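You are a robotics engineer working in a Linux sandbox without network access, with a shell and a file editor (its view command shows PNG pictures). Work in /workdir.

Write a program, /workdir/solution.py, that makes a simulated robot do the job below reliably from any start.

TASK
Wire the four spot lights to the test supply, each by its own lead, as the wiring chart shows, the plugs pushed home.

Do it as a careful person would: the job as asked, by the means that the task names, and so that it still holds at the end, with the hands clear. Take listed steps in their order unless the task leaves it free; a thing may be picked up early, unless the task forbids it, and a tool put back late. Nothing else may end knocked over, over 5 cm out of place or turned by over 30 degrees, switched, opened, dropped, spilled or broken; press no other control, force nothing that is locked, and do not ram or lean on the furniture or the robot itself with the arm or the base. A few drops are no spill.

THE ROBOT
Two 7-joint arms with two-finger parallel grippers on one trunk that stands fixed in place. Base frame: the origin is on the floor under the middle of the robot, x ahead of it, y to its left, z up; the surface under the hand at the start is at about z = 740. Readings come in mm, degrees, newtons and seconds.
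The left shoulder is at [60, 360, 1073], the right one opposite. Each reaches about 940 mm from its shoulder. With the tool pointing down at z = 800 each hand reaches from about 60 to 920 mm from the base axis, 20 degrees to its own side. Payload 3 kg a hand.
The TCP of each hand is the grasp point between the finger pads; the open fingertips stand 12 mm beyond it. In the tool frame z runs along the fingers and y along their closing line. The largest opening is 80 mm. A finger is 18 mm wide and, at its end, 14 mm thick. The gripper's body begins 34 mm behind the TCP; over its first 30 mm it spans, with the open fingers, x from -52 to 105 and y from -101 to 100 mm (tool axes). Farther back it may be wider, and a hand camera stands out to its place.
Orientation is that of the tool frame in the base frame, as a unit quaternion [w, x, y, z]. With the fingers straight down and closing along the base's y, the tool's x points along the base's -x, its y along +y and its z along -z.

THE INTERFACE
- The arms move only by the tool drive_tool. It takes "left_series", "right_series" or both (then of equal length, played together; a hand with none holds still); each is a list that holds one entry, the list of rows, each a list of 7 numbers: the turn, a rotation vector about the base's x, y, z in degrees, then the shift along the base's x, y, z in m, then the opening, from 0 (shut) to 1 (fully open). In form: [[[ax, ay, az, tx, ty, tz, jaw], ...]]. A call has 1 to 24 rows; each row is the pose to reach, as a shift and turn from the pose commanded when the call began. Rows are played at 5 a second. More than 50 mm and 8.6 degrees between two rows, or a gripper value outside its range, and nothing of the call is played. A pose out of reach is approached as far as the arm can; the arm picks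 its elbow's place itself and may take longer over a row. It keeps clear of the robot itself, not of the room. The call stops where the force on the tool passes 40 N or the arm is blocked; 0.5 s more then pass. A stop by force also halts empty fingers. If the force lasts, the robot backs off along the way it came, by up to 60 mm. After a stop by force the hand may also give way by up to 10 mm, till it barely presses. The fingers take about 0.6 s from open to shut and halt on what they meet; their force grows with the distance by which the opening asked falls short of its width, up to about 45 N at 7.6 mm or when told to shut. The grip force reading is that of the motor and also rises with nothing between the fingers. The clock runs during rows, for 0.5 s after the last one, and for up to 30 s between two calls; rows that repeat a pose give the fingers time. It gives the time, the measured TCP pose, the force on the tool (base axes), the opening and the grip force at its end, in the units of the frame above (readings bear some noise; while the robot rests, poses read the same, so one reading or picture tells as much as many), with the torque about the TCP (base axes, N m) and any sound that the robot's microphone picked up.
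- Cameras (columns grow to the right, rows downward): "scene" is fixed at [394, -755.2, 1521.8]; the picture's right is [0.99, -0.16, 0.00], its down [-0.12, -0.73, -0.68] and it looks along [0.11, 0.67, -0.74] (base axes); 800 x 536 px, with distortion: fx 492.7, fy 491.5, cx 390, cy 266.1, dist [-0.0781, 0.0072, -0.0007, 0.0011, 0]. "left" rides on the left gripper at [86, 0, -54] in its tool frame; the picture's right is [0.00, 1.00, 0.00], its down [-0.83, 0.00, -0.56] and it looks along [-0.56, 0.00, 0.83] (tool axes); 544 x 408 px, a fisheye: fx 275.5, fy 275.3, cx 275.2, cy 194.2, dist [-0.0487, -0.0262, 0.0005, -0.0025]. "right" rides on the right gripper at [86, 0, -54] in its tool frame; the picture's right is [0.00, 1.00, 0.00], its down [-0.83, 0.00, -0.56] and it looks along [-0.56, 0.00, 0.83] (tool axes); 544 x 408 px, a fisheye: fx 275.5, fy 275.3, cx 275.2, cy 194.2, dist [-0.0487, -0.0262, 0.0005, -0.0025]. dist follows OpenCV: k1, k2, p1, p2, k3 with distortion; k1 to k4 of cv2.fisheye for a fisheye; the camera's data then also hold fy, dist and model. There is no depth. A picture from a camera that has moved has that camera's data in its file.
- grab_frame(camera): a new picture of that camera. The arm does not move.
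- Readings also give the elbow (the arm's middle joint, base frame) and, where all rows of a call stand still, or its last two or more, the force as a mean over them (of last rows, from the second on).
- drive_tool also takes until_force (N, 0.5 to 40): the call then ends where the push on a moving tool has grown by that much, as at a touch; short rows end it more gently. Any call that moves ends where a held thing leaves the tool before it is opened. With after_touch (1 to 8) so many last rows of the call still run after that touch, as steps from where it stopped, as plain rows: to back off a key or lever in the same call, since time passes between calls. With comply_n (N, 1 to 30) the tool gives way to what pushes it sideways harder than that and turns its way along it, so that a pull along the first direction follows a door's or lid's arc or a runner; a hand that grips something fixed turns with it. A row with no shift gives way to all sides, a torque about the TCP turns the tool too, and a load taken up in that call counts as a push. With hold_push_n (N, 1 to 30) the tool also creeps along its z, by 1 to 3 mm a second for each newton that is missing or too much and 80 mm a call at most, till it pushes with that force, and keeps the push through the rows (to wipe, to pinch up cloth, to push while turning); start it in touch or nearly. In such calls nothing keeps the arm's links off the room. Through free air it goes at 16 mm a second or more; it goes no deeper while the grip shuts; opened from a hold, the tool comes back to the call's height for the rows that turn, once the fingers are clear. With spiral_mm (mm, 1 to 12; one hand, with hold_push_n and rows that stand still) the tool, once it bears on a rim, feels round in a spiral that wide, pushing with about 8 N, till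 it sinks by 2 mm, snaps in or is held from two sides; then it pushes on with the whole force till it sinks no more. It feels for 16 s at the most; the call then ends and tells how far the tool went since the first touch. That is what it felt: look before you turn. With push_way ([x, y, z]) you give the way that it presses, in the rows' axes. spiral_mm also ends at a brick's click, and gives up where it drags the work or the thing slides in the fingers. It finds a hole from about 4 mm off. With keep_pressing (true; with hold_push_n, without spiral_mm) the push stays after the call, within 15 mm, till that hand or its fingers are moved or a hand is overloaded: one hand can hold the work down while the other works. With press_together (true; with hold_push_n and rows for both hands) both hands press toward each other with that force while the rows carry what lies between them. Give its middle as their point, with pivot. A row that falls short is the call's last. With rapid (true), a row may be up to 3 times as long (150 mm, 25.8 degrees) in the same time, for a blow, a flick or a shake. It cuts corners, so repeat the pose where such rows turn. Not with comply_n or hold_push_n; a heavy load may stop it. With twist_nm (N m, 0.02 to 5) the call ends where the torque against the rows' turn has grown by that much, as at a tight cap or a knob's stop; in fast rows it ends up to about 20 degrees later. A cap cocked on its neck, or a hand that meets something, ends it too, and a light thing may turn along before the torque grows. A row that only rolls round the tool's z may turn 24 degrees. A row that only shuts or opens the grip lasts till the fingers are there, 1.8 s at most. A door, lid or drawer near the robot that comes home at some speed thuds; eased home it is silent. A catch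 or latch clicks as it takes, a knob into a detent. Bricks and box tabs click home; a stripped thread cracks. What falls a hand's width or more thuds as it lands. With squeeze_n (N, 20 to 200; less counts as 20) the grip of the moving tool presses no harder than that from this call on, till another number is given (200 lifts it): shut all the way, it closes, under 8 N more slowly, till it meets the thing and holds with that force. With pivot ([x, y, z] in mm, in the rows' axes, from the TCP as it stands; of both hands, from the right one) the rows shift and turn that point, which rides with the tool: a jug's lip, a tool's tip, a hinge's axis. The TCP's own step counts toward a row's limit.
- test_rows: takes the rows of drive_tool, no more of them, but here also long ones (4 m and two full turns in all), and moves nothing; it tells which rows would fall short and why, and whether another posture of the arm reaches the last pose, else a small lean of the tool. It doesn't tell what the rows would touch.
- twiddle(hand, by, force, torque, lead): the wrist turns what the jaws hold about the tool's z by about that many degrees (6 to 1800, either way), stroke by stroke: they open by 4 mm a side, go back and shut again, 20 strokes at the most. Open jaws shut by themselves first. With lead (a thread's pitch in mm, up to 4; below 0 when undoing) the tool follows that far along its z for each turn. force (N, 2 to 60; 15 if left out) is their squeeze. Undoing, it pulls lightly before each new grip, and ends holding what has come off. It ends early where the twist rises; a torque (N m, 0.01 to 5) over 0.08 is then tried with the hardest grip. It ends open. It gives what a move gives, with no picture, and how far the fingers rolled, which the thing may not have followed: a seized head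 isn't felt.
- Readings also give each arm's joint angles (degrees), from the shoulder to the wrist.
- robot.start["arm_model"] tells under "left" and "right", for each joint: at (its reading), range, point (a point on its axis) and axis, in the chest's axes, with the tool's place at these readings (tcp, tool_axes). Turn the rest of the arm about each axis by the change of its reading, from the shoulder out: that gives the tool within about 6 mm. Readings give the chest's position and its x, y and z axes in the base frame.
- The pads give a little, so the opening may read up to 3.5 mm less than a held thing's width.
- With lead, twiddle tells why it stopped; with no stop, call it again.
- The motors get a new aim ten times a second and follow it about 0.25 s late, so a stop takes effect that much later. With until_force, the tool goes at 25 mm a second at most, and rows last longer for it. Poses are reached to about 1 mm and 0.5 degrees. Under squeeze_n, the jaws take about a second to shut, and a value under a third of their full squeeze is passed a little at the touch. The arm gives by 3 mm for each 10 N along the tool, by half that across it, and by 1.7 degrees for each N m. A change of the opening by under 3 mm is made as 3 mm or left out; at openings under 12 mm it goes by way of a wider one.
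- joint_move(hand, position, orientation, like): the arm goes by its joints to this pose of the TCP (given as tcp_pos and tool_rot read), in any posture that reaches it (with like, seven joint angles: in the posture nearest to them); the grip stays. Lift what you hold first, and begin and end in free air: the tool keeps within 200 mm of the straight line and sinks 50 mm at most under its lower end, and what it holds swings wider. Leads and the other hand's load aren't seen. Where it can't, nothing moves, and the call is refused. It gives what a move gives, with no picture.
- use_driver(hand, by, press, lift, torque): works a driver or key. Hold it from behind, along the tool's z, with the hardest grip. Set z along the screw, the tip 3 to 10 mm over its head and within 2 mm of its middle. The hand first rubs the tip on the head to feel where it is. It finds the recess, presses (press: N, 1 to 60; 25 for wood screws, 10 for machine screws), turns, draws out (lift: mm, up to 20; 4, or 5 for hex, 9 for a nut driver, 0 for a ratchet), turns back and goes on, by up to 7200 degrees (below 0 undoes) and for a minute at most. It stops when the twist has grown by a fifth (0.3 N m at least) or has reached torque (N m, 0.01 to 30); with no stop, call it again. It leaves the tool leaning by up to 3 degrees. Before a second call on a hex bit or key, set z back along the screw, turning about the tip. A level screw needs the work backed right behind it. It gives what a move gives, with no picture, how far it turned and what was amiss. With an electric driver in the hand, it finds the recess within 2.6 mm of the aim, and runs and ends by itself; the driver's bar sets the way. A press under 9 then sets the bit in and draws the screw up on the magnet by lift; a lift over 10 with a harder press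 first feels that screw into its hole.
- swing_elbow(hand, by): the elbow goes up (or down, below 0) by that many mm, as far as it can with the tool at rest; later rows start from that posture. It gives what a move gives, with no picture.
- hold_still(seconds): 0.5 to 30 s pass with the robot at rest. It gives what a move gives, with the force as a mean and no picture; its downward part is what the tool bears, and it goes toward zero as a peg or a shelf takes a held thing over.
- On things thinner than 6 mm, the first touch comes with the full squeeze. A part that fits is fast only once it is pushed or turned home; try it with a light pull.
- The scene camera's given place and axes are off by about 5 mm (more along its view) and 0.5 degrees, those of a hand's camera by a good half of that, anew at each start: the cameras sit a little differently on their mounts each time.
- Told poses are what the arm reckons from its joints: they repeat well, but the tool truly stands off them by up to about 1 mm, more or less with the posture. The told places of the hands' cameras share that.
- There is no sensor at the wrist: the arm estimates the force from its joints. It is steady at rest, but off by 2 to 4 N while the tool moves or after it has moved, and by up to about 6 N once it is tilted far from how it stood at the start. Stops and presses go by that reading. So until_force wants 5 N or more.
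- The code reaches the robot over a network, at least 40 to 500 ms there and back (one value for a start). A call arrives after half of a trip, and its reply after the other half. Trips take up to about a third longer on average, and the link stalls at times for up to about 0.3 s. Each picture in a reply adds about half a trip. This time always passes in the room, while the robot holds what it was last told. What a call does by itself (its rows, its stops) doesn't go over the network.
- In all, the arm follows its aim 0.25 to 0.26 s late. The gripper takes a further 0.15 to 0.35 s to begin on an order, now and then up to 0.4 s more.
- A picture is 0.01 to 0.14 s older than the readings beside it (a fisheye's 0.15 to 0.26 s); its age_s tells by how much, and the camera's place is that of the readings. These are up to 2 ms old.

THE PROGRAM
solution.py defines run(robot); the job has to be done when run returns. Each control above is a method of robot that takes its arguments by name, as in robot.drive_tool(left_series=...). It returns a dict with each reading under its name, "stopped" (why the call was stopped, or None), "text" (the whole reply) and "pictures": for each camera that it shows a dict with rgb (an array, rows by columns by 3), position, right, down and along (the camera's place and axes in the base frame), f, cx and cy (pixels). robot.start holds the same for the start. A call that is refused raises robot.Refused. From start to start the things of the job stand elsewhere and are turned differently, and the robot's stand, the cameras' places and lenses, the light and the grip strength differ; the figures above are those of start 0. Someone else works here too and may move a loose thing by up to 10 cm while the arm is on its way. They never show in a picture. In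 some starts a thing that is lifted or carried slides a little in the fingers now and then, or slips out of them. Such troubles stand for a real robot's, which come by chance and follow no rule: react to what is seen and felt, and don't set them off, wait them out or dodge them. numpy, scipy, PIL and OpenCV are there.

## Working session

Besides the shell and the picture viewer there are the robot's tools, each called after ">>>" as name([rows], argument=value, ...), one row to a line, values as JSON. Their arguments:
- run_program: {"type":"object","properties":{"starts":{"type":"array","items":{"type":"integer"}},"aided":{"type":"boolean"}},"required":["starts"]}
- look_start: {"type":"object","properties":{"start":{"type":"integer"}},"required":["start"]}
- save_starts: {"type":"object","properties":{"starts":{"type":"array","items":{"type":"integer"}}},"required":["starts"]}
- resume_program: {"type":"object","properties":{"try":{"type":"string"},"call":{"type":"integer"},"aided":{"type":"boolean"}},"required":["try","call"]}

Start 0 reads:
t: 0.0
left_tcp_pos: [407.9, 48.8, 1072.2]
left_tool_rot: [0.0, -0.001, 1.0, 0.0]
left_force: [0.0, 0.0, 0.0]
left_wrist_torque: [0.0, 0.0, 0.0]
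left_finger_gap: 80.1
left_grip_force: 0.0
left_joint angles: [35.4, -13.8, 6.1, 133.7, 1.7, 60.0, 40.6]
left_elbow: [58.0, 350.1, 1399.0]
right_tcp_pos: [449.0, -356.8, 1058.3]
right_tool_rot: [0.0, 0.0, 1.0, 0.0]
right_force: [0.0, 0.0, 0.0]
right_wrist_torque: [0.0, 0.0, 0.0]
right_finger_gap: 80.1
right_grip_force: 0.0
right_joint angles: [0.4, -27.2, 0.1, 148.1, 0.0, 59.1, 0.4]
right_elbow: [-10.9, -360.0, 1392.0]
chest position: [0.2, -0.0, 1072.9]
chest axes: [[1.0, 0.0004, 0.0], [-0.0004, 1.0, 0.0], [0.0, 0.0, 1.0]]
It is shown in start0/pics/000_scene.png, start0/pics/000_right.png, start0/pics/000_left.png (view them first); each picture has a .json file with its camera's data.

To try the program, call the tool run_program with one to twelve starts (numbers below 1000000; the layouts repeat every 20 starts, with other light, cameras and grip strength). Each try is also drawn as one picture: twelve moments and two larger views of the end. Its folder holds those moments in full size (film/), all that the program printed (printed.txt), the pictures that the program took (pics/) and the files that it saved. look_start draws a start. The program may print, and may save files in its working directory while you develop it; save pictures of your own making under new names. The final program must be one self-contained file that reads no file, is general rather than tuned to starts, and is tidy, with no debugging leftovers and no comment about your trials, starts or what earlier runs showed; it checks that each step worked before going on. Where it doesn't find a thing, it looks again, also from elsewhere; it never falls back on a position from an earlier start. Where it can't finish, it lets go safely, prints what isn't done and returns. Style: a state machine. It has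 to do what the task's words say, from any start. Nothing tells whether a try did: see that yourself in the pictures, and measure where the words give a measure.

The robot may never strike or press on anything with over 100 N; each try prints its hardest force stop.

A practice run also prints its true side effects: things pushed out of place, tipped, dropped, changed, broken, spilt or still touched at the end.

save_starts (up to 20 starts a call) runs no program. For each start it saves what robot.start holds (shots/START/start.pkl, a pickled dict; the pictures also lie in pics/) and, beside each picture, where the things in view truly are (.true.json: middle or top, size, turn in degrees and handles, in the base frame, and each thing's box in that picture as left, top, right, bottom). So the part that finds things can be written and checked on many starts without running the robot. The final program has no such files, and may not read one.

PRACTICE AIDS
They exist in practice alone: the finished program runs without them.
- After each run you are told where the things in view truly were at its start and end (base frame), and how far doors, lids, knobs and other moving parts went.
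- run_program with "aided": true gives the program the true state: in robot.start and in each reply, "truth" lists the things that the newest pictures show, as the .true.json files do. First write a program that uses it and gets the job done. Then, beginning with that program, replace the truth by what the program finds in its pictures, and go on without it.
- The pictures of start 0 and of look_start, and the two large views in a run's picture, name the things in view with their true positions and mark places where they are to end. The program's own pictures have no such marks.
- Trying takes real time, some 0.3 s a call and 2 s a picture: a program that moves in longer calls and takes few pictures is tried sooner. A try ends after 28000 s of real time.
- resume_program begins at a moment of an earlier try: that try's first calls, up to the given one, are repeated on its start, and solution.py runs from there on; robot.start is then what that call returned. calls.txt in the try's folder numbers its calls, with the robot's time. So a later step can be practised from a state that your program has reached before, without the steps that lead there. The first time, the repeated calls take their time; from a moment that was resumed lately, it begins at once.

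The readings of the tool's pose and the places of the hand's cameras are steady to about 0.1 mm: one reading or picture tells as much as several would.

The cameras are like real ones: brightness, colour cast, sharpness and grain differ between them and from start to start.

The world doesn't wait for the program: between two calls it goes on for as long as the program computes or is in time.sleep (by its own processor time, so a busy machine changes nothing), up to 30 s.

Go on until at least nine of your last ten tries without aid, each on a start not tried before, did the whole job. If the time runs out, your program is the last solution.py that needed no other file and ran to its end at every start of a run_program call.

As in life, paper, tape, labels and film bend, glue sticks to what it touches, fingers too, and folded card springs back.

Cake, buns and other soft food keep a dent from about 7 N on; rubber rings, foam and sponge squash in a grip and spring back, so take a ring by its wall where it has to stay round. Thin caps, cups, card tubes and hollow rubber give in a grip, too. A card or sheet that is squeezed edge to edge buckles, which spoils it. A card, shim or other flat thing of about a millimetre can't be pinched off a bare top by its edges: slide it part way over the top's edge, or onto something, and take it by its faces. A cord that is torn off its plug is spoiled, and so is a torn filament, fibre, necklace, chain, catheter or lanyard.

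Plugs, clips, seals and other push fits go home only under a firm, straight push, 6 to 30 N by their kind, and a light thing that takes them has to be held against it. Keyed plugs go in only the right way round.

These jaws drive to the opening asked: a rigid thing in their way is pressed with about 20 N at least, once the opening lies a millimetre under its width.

```bash
cd /workdir; ls -laR . | head -50; cat start0/pics/*.json; nproc; free -g; python3 -c "import numpy, scipy, cv2, PIL; print(numpy.__version__, scipy.__version__, cv2.__version__, PIL.__version__)"; python3 --version
```

```text
.:
total 16
drwxr-xr-x  4 agent agent 4096 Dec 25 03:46 .
drwxr-xr-x 22 root  root  4096 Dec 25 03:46 ..
drwxr-xr-x  2 agent agent 4096 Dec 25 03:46 pics
drwxr-xr-x  3 agent agent 4096 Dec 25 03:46 start0

./pics:
total 8
drwxr-xr-x 2 agent agent 4096 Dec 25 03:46 .
drwxr-xr-x 4 agent agent 4096 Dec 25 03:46 ..

./start0:
total 12
drwxr-xr-x 3 agent agent 4096 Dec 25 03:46 .
drwxr-xr-x 4 agent agent 4096 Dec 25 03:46 ..
drwxr-xr-x 2 agent agent 4096 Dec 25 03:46 pics

./start0/pics:
total 1244
drwxr-xr-x 2 agent agent   4096 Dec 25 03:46 .
drwxr-xr-x 3 agent agent   4096 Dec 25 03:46 ..
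-rw-r--r-- 1 agent agent    269 Jan  1  1970 000_left.json
-rw-r--r-- 1 agent agent 307223 Jan  1  1970 000_left.png
-rw-r--r-- 1 agent agent    273 Jan  1  1970 000_right.json
-rw-r--r-- 1 agent agent 312195 Jan  1  1970 000_right.png
-rw-r--r-- 1 agent agent    275 Jan  1  1970 000_scene.json
-rw-r--r-- 1 agent agent 624544 Jan  1  1970 000_scene.png
{"position": [321.8, 48.9, 1127.3], "right": [-0.0022, 1.0, -0.0003], "down": [0.8263, 0.002, 0.5632], "along": [0.5632, 0.001, -0.8263], "f": 275.5, "cx": 275.2, "cy": 194.2, "fy": 275.3, "dist": [-0.0487, -0.0262, 0.0005, -0.0025], "model": "fisheye", "age_s": 0.205}{"position": [362.7, -356.8, 1113.2], "right": [-0.0014, 1.0, -0.0013], "down": [0.8262, 0.0018, 0.5633], "along": [0.5633, -0.0003, -0.8262], "f": 275.5, "cx": 275.2, "cy": 194.2, "fy": 275.3, "dist": [-0.0487, -0.0262, 0.0005, -0.0025], "model": "fisheye", "age_s": 0.21}{"position": [394.0, -755.2, 1521.8], "right": [0.9865, -0.164, 0.0], "down": [-0.1209, -0.7272, -0.6757], "along": [0.1108, 0.6666, -0.7371], "f": 492.7, "cx": 390.0, "cy": 266.1, "fy": 491.5, "dist": [-0.0781, 0.0072, -0.0007, 0.0011, 0], "model": "radial", "age_s": 0.038}2
               total        used        free      shared  buff/cache   available
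Mem:               3           0           3           0           0           3
Swap:              0           0           0
2.3.5 1.16.1 4.12.0 12.3.0
Python 3.13.15
```

View /workdir/start0/pics/000_scene.png

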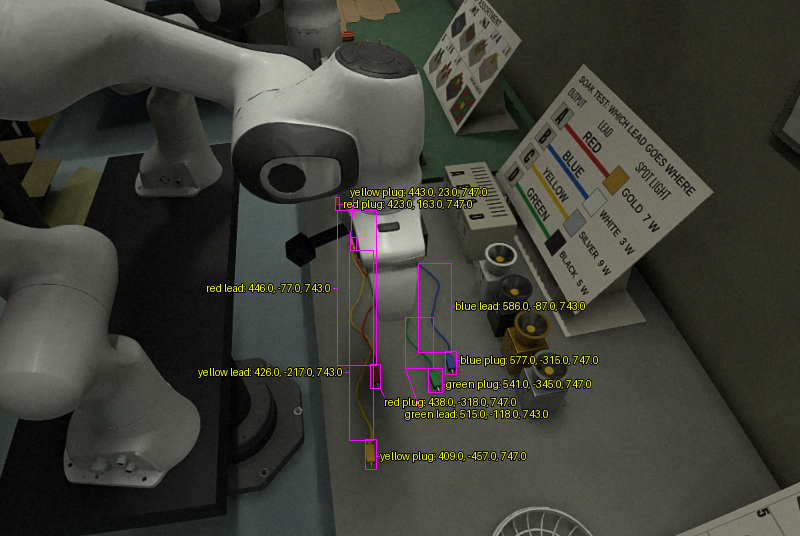

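View /workdir/start0/pics/000_right.png

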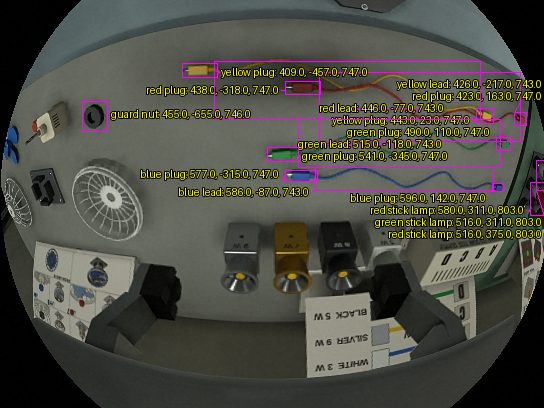

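View /workdir/start0/pics/000_left.png

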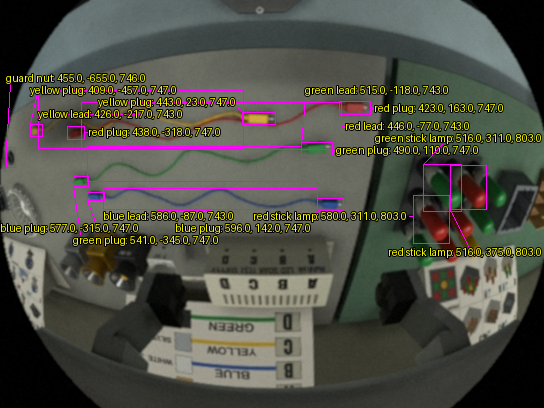

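>>> save_starts(starts=[0,1,2,3,4,5,6,7,8,9,10,11,12,13,14,15,16,17,18,19])

```text
shots/0: start.pkl, pics/000_scene.true.json, pics/000_right.true.json, pics/000_left.true.json
shots/1: start.pkl, pics/000_scene.true.json, pics/000_right.true.json, pics/000_left.true.json
shots/2: start.pkl, pics/000_scene.true.json, pics/000_right.true.json, pics/000_left.true.json
shots/3: start.pkl, pics/000_scene.true.json, pics/000_right.true.json, pics/000_left.true.json
shots/4: start.pkl, pics/000_scene.true.json, pics/000_right.true.json, pics/000_left.true.json
shots/5: start.pkl, pics/000_scene.true.json, pics/000_right.true.json, pics/000_left.true.json
shots/6: start.pkl, pics/000_scene.true.json, pics/000_right.true.json, pics/000_left.true.json
shots/7: start.pkl, pics/000_scene.true.json, pics/000_right.true.json, pics/000_left.true.json
shots/8: start.pkl, pics/000_scene.true.json, pics/000_right.true.json, pics/000_left.true.json
shots/9: start.pkl, pics/000_scene.true.json, pics/000_right.true.json, pics/000_left.true.json
shots/10: start.pkl, pics/000_scene.true.json, pics/000_right.true.json, pics/000_left.true.json
shots/11: start.pkl, pics/000_scene.true.json, pics/000_right.true.json, pics/000_left.true.json
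shots/12: start.pkl, pics/000_scene.true.json, pics/000_right.true.json, pics/000_left.true.json
shots/13: start.pkl, pics/000_scene.true.json, pics/000_right.true.json, pics/000_left.true.json
shots/14: start.pkl, pics/000_scene.true.json, pics/000_right.true.json, pics/000_left.true.json
shots/15: start.pkl, pics/000_scene.true.json, pics/000_right.true.json, pics/000_left.true.json
shots/16: start.pkl, pics/000_scene.true.json, pics/000_right.true.json, pics/000_left.true.json
shots/17: start.pkl, pics/000_scene.true.json, pics/000_right.true.json, pics/000_left.true.json
shots/18: start.pkl, pics/000_scene.true.json, pics/000_right.true.json, pics/000_left.true.json
shots/19: start.pkl, pics/000_scene.true.json, pics/000_right.true.json, pics/000_left.true.json
```

```bash
cd /workdir; ls -R shots/0; cat shots/0/pics/000_scene.true.json; echo; cat shots/0/pics/000_left.true.json; echo; python3 -c "
import pickle
d=pickle.load(open('shots/0/start.pkl','rb'))
for k,v in d.items():
    if k=='pictures':
        for c,p in v.items():
            print(c,{kk:(vv.shape if kk=='rgb' else vv) for kk,vv in p.items()})
    else: print(k,repr(v))
"
```

```text
shots/0:
pics
start.pkl

shots/0/pics:
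000_left.json
000_left.png
000_left.true.json
000_right.json
000_right.png
000_right.true.json
000_scene.json
000_scene.png
000_scene.true.json
{"time_s": 0.0, "things": [{"name": "red lead", "centre": [446.0, -77.0, 743.0], "corners": [[423.0, 141.0, 747.0], [438.0, -296.0, 747.0], [438.0, -296.0, 747.0], [423.0, 141.0, 747.0]], "top_z": 747.0, "box": [337, 210, 376, 365]}, {"name": "red plug", "centre": [423.0, 163.0, 747.0], "size": [14.0, 14.0, 48.0], "yaw": 31.0, "tilt": 90, "foot_top_z": [740.0, 754.0], "box": [335, 197, 339, 210]}, {"name": "red plug", "centre": [438.0, -318.0, 747.0], "size": [14.0, 14.0, 48.0], "yaw": -88.0, "tilt": 90, "foot_top_z": [740.0, 754.0], "box": [370, 364, 380, 388]}, {"name": "blue lead", "centre": [586.0, -87.0, 743.0], "corners": [[578.0, -293.0, 747.0], [578.0, -293.0, 747.0], [595.0, 120.0, 747.0], [595.0, 120.0, 747.0]], "top_z": 747.0, "box": [418, 263, 451, 352]}, {"name": "blue plug", "centre": [596.0, 142.0, 747.0], "size": [14.0, 14.0, 48.0], "yaw": 15.0, "tilt": 90, "foot_top_z": [740.0, 754.0]}, {"name": "blue plug", "centre": [577.0, -315.0, 747.0], "size": [14.0, 14.0, 48.0], "yaw": 17.0, "tilt": 90, "foot_top_z": [740.0, 754.0], "box": [445, 351, 456, 374]}, {"name": "yellow lead", "centre": [426.0, -217.0, 743.0], "corners": [[410.0, -435.0, 747.0], [410.0, -435.0, 747.0], [441.0, 2.0, 747.0], [441.0, 2.0, 747.0]], "top_z": 747.0, "box": [349, 250, 373, 440]}, {"name": "yellow plug", "centre": [443.0, 23.0, 747.0], "size": [14.0, 14.0, 48.0], "yaw": 4.0, "tilt": 90, "foot_top_z": [740.0, 754.0], "box": [350, 237, 356, 250]}, {"name": "yellow plug", "centre": [409.0, -457.0, 747.0], "size": [14.0, 14.0, 48.0], "yaw": 6.0, "tilt": 90, "foot_top_z": [740.0, 754.0], "box": [365, 439, 376, 469]}, {"name": "green lead", "centre":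 [515.0, -118.0, 743.0], "corners": [[493.0, 88.0, 747.0], [538.0, -323.0, 747.0], [538.0, -323.0, 747.0], [493.0, 88.0, 747.0]], "top_z": 747.0, "box": [405, 317, 433, 368]}, {"name": "green plug", "centre": [490.0, 110.0, 747.0], "size": [14.0, 14.0, 48.0], "yaw": 23.0, "tilt": 90, "foot_top_z": [740.0, 754.0]}, {"name": "green plug", "centre": [541.0, -345.0, 747.0], "size": [14.0, 14.0, 48.0], "yaw": 21.0, "tilt": 90, "foot_top_z": [740.0, 754.0], "box": [428, 368, 442, 392]}, {"name": "green stick lamp", "centre": [516.0, 311.0, 803.0], "size": [32.0, 32.0, 114.0], "yaw": 30.0, "tilt": 0, "foot_top_z": [746.0, 860.0]}, {"name": "red stick lamp", "centre": [580.0, 311.0, 803.0], "size": [32.0, 32.0, 114.0], "yaw": -130.0, "tilt": 0, "foot_top_z": [746.0, 860.0]}, {"name": "guard nut", "centre": [455.0, -655.0, 746.0], "size": [40.0, 40.0, 13.0], "yaw": -90.0, "tilt": 0, "foot_top_z": [740.0, 753.0]}, {"name": "red stick lamp", "centre": [516.0, 375.0, 803.0], "size": [32.0, 32.0, 114.0], "yaw": 150.0, "tilt": 0, "foot_top_z": [746.0, 860.0]}]}
{"time_s": 0.0, "things": [{"name": "red lead", "centre": [446.0, -77.0, 743.0], "corners": [[423.0, 141.0, 747.0], [438.0, -296.0, 747.0], [438.0, -296.0, 747.0], [423.0, 141.0, 747.0]], "top_z": 747.0, "box": [81, 102, 341, 149]}, {"name": "red plug", "centre": [423.0, 163.0, 747.0], "size": [14.0, 14.0, 48.0], "yaw": 31.0, "tilt": 90, "foot_top_z": [740.0, 754.0], "box": [339, 101, 370, 114]}, {"name": "red plug", "centre": [438.0, -318.0, 747.0], "size": [14.0, 14.0, 48.0], "yaw": -88.0, "tilt": 90, "foot_top_z": [740.0, 754.0], "box": [67, 126, 84, 139]}, {"name": "blue lead", "centre": [586.0, -87.0, 743.0], "corners": [[578.0, -293.0, 747.0], [578.0, -293.0, 747.0], [595.0, 120.0, 747.0], [595.0, 120.0, 747.0]], "top_z":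 747.0, "box": [103, 188, 317, 209]}, {"name": "blue plug", "centre": [596.0, 142.0, 747.0], "size": [14.0, 14.0, 48.0], "yaw": 15.0, "tilt": 90, "foot_top_z": [740.0, 754.0], "box": [317, 198, 343, 210]}, {"name": "blue plug", "centre": [577.0, -315.0, 747.0], "size": [14.0, 14.0, 48.0], "yaw": 17.0, "tilt": 90, "foot_top_z": [740.0, 754.0], "box": [87, 192, 104, 200]}, {"name": "yellow lead", "centre": [426.0, -217.0, 743.0], "corners": [[410.0, -435.0, 747.0], [410.0, -435.0, 747.0], [441.0, 2.0, 747.0], [441.0, 2.0, 747.0]], "top_z": 747.0, "box": [38, 90, 243, 148]}, {"name": "yellow plug", "centre": [443.0, 23.0, 747.0], "size": [14.0, 14.0, 48.0], "yaw": 4.0, "tilt": 90, "foot_top_z": [740.0, 754.0], "box": [242, 112, 275, 124]}, {"name": "yellow plug", "centre": [409.0, -457.0, 747.0], "size": [14.0, 14.0, 48.0], "yaw": 6.0, "tilt": 90, "foot_top_z": [740.0, 754.0], "box": [30, 124, 42, 136]}, {"name": "green lead", "centre": [515.0, -118.0, 743.0], "corners": [[493.0, 88.0, 747.0], [538.0, -323.0, 747.0], [538.0, -323.0, 747.0], [493.0, 88.0, 747.0]], "top_z": 747.0, "box": [87, 146, 301, 181]}, {"name": "green plug", "centre": [490.0, 110.0, 747.0], "size": [14.0, 14.0, 48.0], "yaw": 23.0, "tilt": 90, "foot_top_z": [740.0, 754.0], "box": [301, 142, 332, 155]}, {"name": "green plug", "centre": [541.0, -345.0, 747.0], "size": [14.0, 14.0, 48.0], "yaw": 21.0, "tilt": 90, "foot_top_z": [740.0, 754.0], "box": [73, 176, 88, 186]}, {"name": "green stick lamp", "centre": [516.0, 311.0, 803.0], "size": [32.0, 32.0, 114.0], "yaw": 30.0, "tilt": 0, "foot_top_z": [746.0, 860.0], "box": [423, 164, 461, 211]}, {"name": "red stick lamp", "centre": [580.0, 311.0, 803.0], "size": [32.0, 32.0, 114.0], "yaw": -130.0, "tilt": 0, "foot_top_z": [746.0, 860.0], "box": [413, 195, 449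, 243]}, {"name": "guard nut", "centre": [455.0, -655.0, 746.0], "size": [40.0, 40.0, 13.0], "yaw": -90.0, "tilt": 0, "foot_top_z": [740.0, 753.0], "box": [6, 147, 15, 167]}, {"name": "red stick lamp", "centre": [516.0, 375.0, 803.0], "size": [32.0, 32.0, 114.0], "yaw": 150.0, "tilt": 0, "foot_top_z": [746.0, 860.0], "box": [450, 165, 486, 209]}]}
stopped None
text 't: 0.0\nleft_tcp_pos: [407.9, 48.8, 1072.2]\nleft_tool_rot: [0.0, -0.001, 1.0, 0.0]\nleft_force: [0.0, 0.0, 0.0]\nleft_wrist_torque: [0.0, 0.0, 0.0]\nleft_finger_gap: 80.1\nleft_grip_force: 0.0\nleft_joint angles: [35.4, -13.8, 6.1, 133.7, 1.7, 60.0, 40.6]\nleft_elbow: [58.0, 350.1, 1399.0]\nright_tcp_pos: [449.0, -356.8, 1058.3]\nright_tool_rot: [0.0, 0.0, 1.0, 0.0]\nright_force: [0.0, 0.0, 0.0]\nright_wrist_torque: [0.0, 0.0, 0.0]\nright_finger_gap: 80.1\nright_grip_force: 0.0\nright_joint angles: [0.4, -27.2, 0.1, 148.1, 0.0, 59.1, 0.4]\nright_elbow: [-10.9, -360.0, 1392.0]\nchest position: [0.2, -0.0, 1072.9]\nchest axes: [[1.0, 0.0004, 0.0], [-0.0004, 1.0, 0.0], [0.0, 0.0, 1.0]]'
t 0.0
left_tcp_pos [407.9, 48.8, 1072.2]
left_tool_rot [0.0, -0.001, 1.0, 0.0]
left_force [0.0, 0.0, 0.0]
left_wrist_torque [0.0, 0.0, 0.0]
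left_finger_gap 80.1
left_grip_force 0.0
left_joint angles [35.4, -13.8, 6.1, 133.7, 1.7, 60.0, 40.6]
left_elbow [58.0, 350.1, 1399.0]
right_tcp_pos [449.0, -356.8, 1058.3]
right_tool_rot [0.0, 0.0, 1.0, 0.0]
right_force [0.0, 0.0, 0.0]
right_wrist_torque [0.0, 0.0, 0.0]
right_finger_gap 80.1
right_grip_force 0.0
right_joint angles [0.4, -27.2, 0.1, 148.1, 0.0, 59.1, 0.4]
right_elbow [-10.9, -360.0, 1392.0]
chest position [0.2, -0.0, 1072.9]
chest axes [[1.0, 0.0004, 0.0], [-0.0004, 1.0, 0.0], [0.0, 0.0, 1.0]]
scene {'position': array([ 394. , -755.2, 1521.8]), 'right': array([ 0.9865, -0.164 ,  0.    ]), 'down': array([-0.1209, -0.7272, -0.6757]), 'along': array([ 0.1108,  0.6666, -0.7371]), 'f': 492.7, 'cx': 390.0, 'cy': 266.1, 'fy': 491.5, 'dist': array([-0.0781,  0.0072, -0.0007,  0.0011,  0.    ]), 'model': 'radial', 'age_s': 0.038, 'rgb': (536, 800, 3)}
right {'position': array([ 362.7, -356.8, 1113.2]), 'right': array([-0.0014,  1.    , -0.0013]), 'down': array([0.8262, 0.0018, 0.5633]), 'along': array([ 5.633e-01, -3.000e-04, -8.262e-01]), 'f': 275.5, 'cx': 275.2, 'cy': 194.2, 'fy': 275.3, 'dist': array([-0.0487, -0.0262,  0.0005, -0.0025]), 'model': 'fisheye', 'age_s': 0.21, 'rgb': (408, 544, 3)}
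left {'position': array([ 321.8,   48.9, 1127.3]), 'right': array([-2.2e-03,  1.0e+00, -3.0e-04]), 'down': array([0.8263, 0.002 , 0.5632]), 'along': array([ 0.5632,  0.001 , -0.8263]), 'f': 275.5, 'cx': 275.2, 'cy': 194.2, 'fy': 275.3, 'dist': array([-0.0487, -0.0262,  0.0005, -0.0025]), 'model': 'fisheye', 'age_s': 0.205, 'rgb': (408, 544, 3)}
arm_model {'left': {'at': [35.38, -13.82, 6.13, 133.72, 1.68, 60.02, 40.58], 'range': [[-164.0, 164.0], [-99.0, 99.0], [-164.0, 164.0], [6.0, 174.0], [-164.0, 164.0], [-33.0, 179.0], [-209.0, 119.0]], 'point': [[60.0, 360.0, 0.0], [60.0, 360.0, 0.0], [-1.5, 403.7, 306.9], [58.3, 350.4, 326.4], [341.1, 105.8, 206.1], [341.1, 105.8, 206.1], [408.0, 48.6, 99.1]], 'axis': [[0.0, 0.0, -1.0], [0.579, 0.8153, 0.0], [0.1947, -0.1383, -0.9711], [0.6603, 0.7506, 0.0255], [-0.6588, 0.5625, 0.4996], [0.6494, 0.7605, 0.0001], [-0.0002, 0.0001, 1.0]], 'slides': [False, False, False, False, False, False, False], 'tcp': [408.0, 48.6, -0.9], 'tool_axes': [[-1.0, -0.0014, -0.0002], [-0.0014, 1.0, -0.0001], [0.0002, -0.0001, -1.0]]}, 'right': {'at': [0.37, -27.2, 0.09, 148.11, 0.0, 59.07, 0.44], 'range': [[-164.0, 164.0], [-99.0, 99.0], [-164.0, 164.0], [6.0, 174.0], [-164.0, 164.0], [-33.0, 179.0], [-209.0, 119.0]], 'point': [[60.0, -360.0, 0.0], [60.0, -360.0, 0.0], [-84.4, -360.9, 281.1], [-11.1, -360.3, 318.8], [360.8, -357.5, 192.3], [360.8, -357.5, 192.3], [448.8, -356.9, 85.3]], 'axis': [[0.0, 0.0, 1.0], [-0.0064, 1.0, 0.0], [-0.4571, -0.0029, 0.8894], [-0.0078, 1.0, -0.0007], [0.858, 0.0063, -0.5136], [-0.0078, 1.0, -0.0008], [0.0003, -0.0008, -1.0]], 'slides': [False, False, False, False, False, False, False], 'tcp': [448.8, -357.0, -14.7], 'tool_axes': [[-1.0, -0.0002, -0.0003], [-0.0002, 1.0, -0.0008], [0.0003, -0.0008, -1.0]]}}
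```

```bash
cd /workdir; mkdir -p v; cat > mont.py <<'EOF'
import pickle, numpy as np, cv2, sys
def load(s): return pickle.load(open(f'shots/{s}/start.pkl','rb'))
if __name__=='__main__':
    for cam in ['scene','left','right']:
        for g in range(5):
            ims=[]
            for s in range(g*4,g*4+4):
                im=load(s)['pictures'][cam]['rgb'][:,:,::-1].copy()
                if cam!='scene': im=cv2.resize(im,None,fx=1.6,fy=1.6,interpolation=cv2.INTER_CUBIC)
                cv2.putText(im,str(s),(5,25),0,0.9,(0,255,255),2)
                ims.append(im)
            cv2.imwrite(f'v/m_{cam}_{g}.png',np.vstack([np.hstack(ims[:2]),np.hstack(ims[2:])]))
EOF
python3 mont.py; python3 -c "
from mont import *
for s in range(20):
    d=load(s); p=d['pictures']
    print(s,d['left_tcp_pos'],d['right_tcp_pos'],p['scene']['position'],p['scene']['rgb'].shape,p['scene']['f'],p['left']['f'],p['left']['rgb'].shape,p['left']['model'],d['chest position'])
"
```

```text
0 [407.9, 48.8, 1072.2] [449.0, -356.8, 1058.3] [ 394.  -755.2 1521.8] (536, 800, 3) 492.7 275.5 (408, 544, 3) fisheye [0.2, -0.0, 1072.9]
1 [540.6, 329.1, 1128.4] [641.1, -232.5, 1048.4] [ 217.7  678.1 1442. ] (536, 800, 3) 553.2 275.5 (408, 544, 3) fisheye [-0.0, 0.0, 1072.9]
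2 [499.2, 139.3, 1092.0] [617.0, -262.8, 1103.6] [  18.3 -698.9 1343.7] (536, 800, 3) 597.4 275.5 (408, 544, 3) fisheye [-0.0, 0.0, 1072.8]
3 [601.0, 193.8, 1099.9] [523.6, -281.1, 1060.5] [ 230.9   55.5 1794.3] (536, 800, 3) 572.0 275.5 (408, 544, 3) fisheye [-0.0, 0.1, 1073.0]
4 [535.8, 88.8, 1125.2] [518.5, -355.0, 1078.5] [ 323.   578.5 1455.8] (536, 800, 3) 569.5 275.5 (408, 544, 3) fisheye [-0.2, 0.1, 1073.1]
5 [573.9, 214.9, 1063.9] [554.6, -319.5, 1099.3] [ 272.7  -45.5 1796.1] (536, 800, 3) 532.0 275.5 (408, 544, 3) fisheye [-0.0, 0.0, 1073.0]
6 [583.4, 226.6, 1053.7] [604.5, -322.9, 1043.4] [  87.8 -178.1 1740.6] (536, 800, 3) 516.9 275.5 (408, 544, 3) fisheye [-0.2, -0.0, 1072.9]
7 [409.2, 34.6, 1054.5] [420.5, -322.7, 1055.9] [ 236.3 1161.5 1731.2] (536, 800, 3) 683.6 275.5 (408, 544, 3) fisheye [0.0, 0.1, 1073.0]
8 [485.1, -8.5, 1066.4] [492.1, -410.2, 1054.9] [ 326.5 -884.6 1488.1] (536, 800, 3) 542.6 275.5 (408, 544, 3) fisheye [0.1, 0.1, 1073.1]
9 [567.4, 185.6, 1031.5] [471.3, -332.0, 1086.1] [ 190.4 -991.5 1718.8] (536, 800, 3) 683.6 275.5 (408, 544, 3) fisheye [-0.0, 0.0, 1073.0]
10 [532.6, 89.9, 1025.5] [520.0, -371.6, 1089.8] [  -81.8 -1028.8  1596.7] (536, 800, 3) 683.6 275.5 (408, 544, 3) fisheye [-0.0, -0.2, 1073.0]
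11 [656.1, 121.7, 1064.0] [515.9, -263.6, 1084.7] [  93.4 -631.9 1514.6] (536, 800, 3) 629.1 275.5 (408, 544, 3) fisheye [-0.1, -0.1, 1073.2]
12 [528.5, 179.8, 1099.4] [472.7, -281.3, 1062.0] [ 117.1   45.1 1728.9] (536, 800, 3) 538.2 275.5 (408, 544, 3) fisheye [0.0, -0.1, 1073.0]
13 [537.0, 153.8, 1023.1] [465.3, -260.2, 1081.2] [ -460.2 -2268.5  2205.9] (536, 800, 3) 683.6 275.5 (408, 544, 3) fisheye [-0.1, -0.1, 1073.2]
14 [657.4, 139.5, 1114.3] [492.3, -381.2, 1097.9] [ -76.2  252.5 1546.7] (536, 800, 3) 609.3 275.5 (408, 544, 3) fisheye [0.2, -0.1, 1073.0]
15 [565.8, 159.7, 1033.1] [477.4, -342.2, 1060.2] [ 167.5   32.4 1771.9] (536, 800, 3) 535.9 275.5 (408, 544, 3) fisheye [0.1, -0.1, 1073.0]
16 [573.5, 183.8, 1127.9] [534.0, -343.7, 1040.1] [ 246.2   20.5 1798.5] (536, 800, 3) 529.3 275.5 (408, 544, 3) fisheye [0.1, -0.0, 1072.9]
17 [482.3, 177.9, 1053.9] [588.6, -276.4, 1043.2] [ 317.1   93.8 1753. ] (536, 800, 3) 556.8 275.5 (408, 544, 3) fisheye [0.0, -0.1, 1072.9]
18 [569.8, 365.1, 1055.1] [526.6, -165.4, 1048.4] [ 116.7  109.4 1737. ] (536, 800, 3) 548.8 275.5 (408, 544, 3) fisheye [-0.0, -0.1, 1073.1]
19 [550.6, 331.2, 1022.6] [531.9, -145.1, 1112.6] [ 426.8  823.6 1114.1] (536, 800, 3) 662.5 275.5 (408, 544, 3) fisheye [0.1, -0.1, 1073.0]
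```

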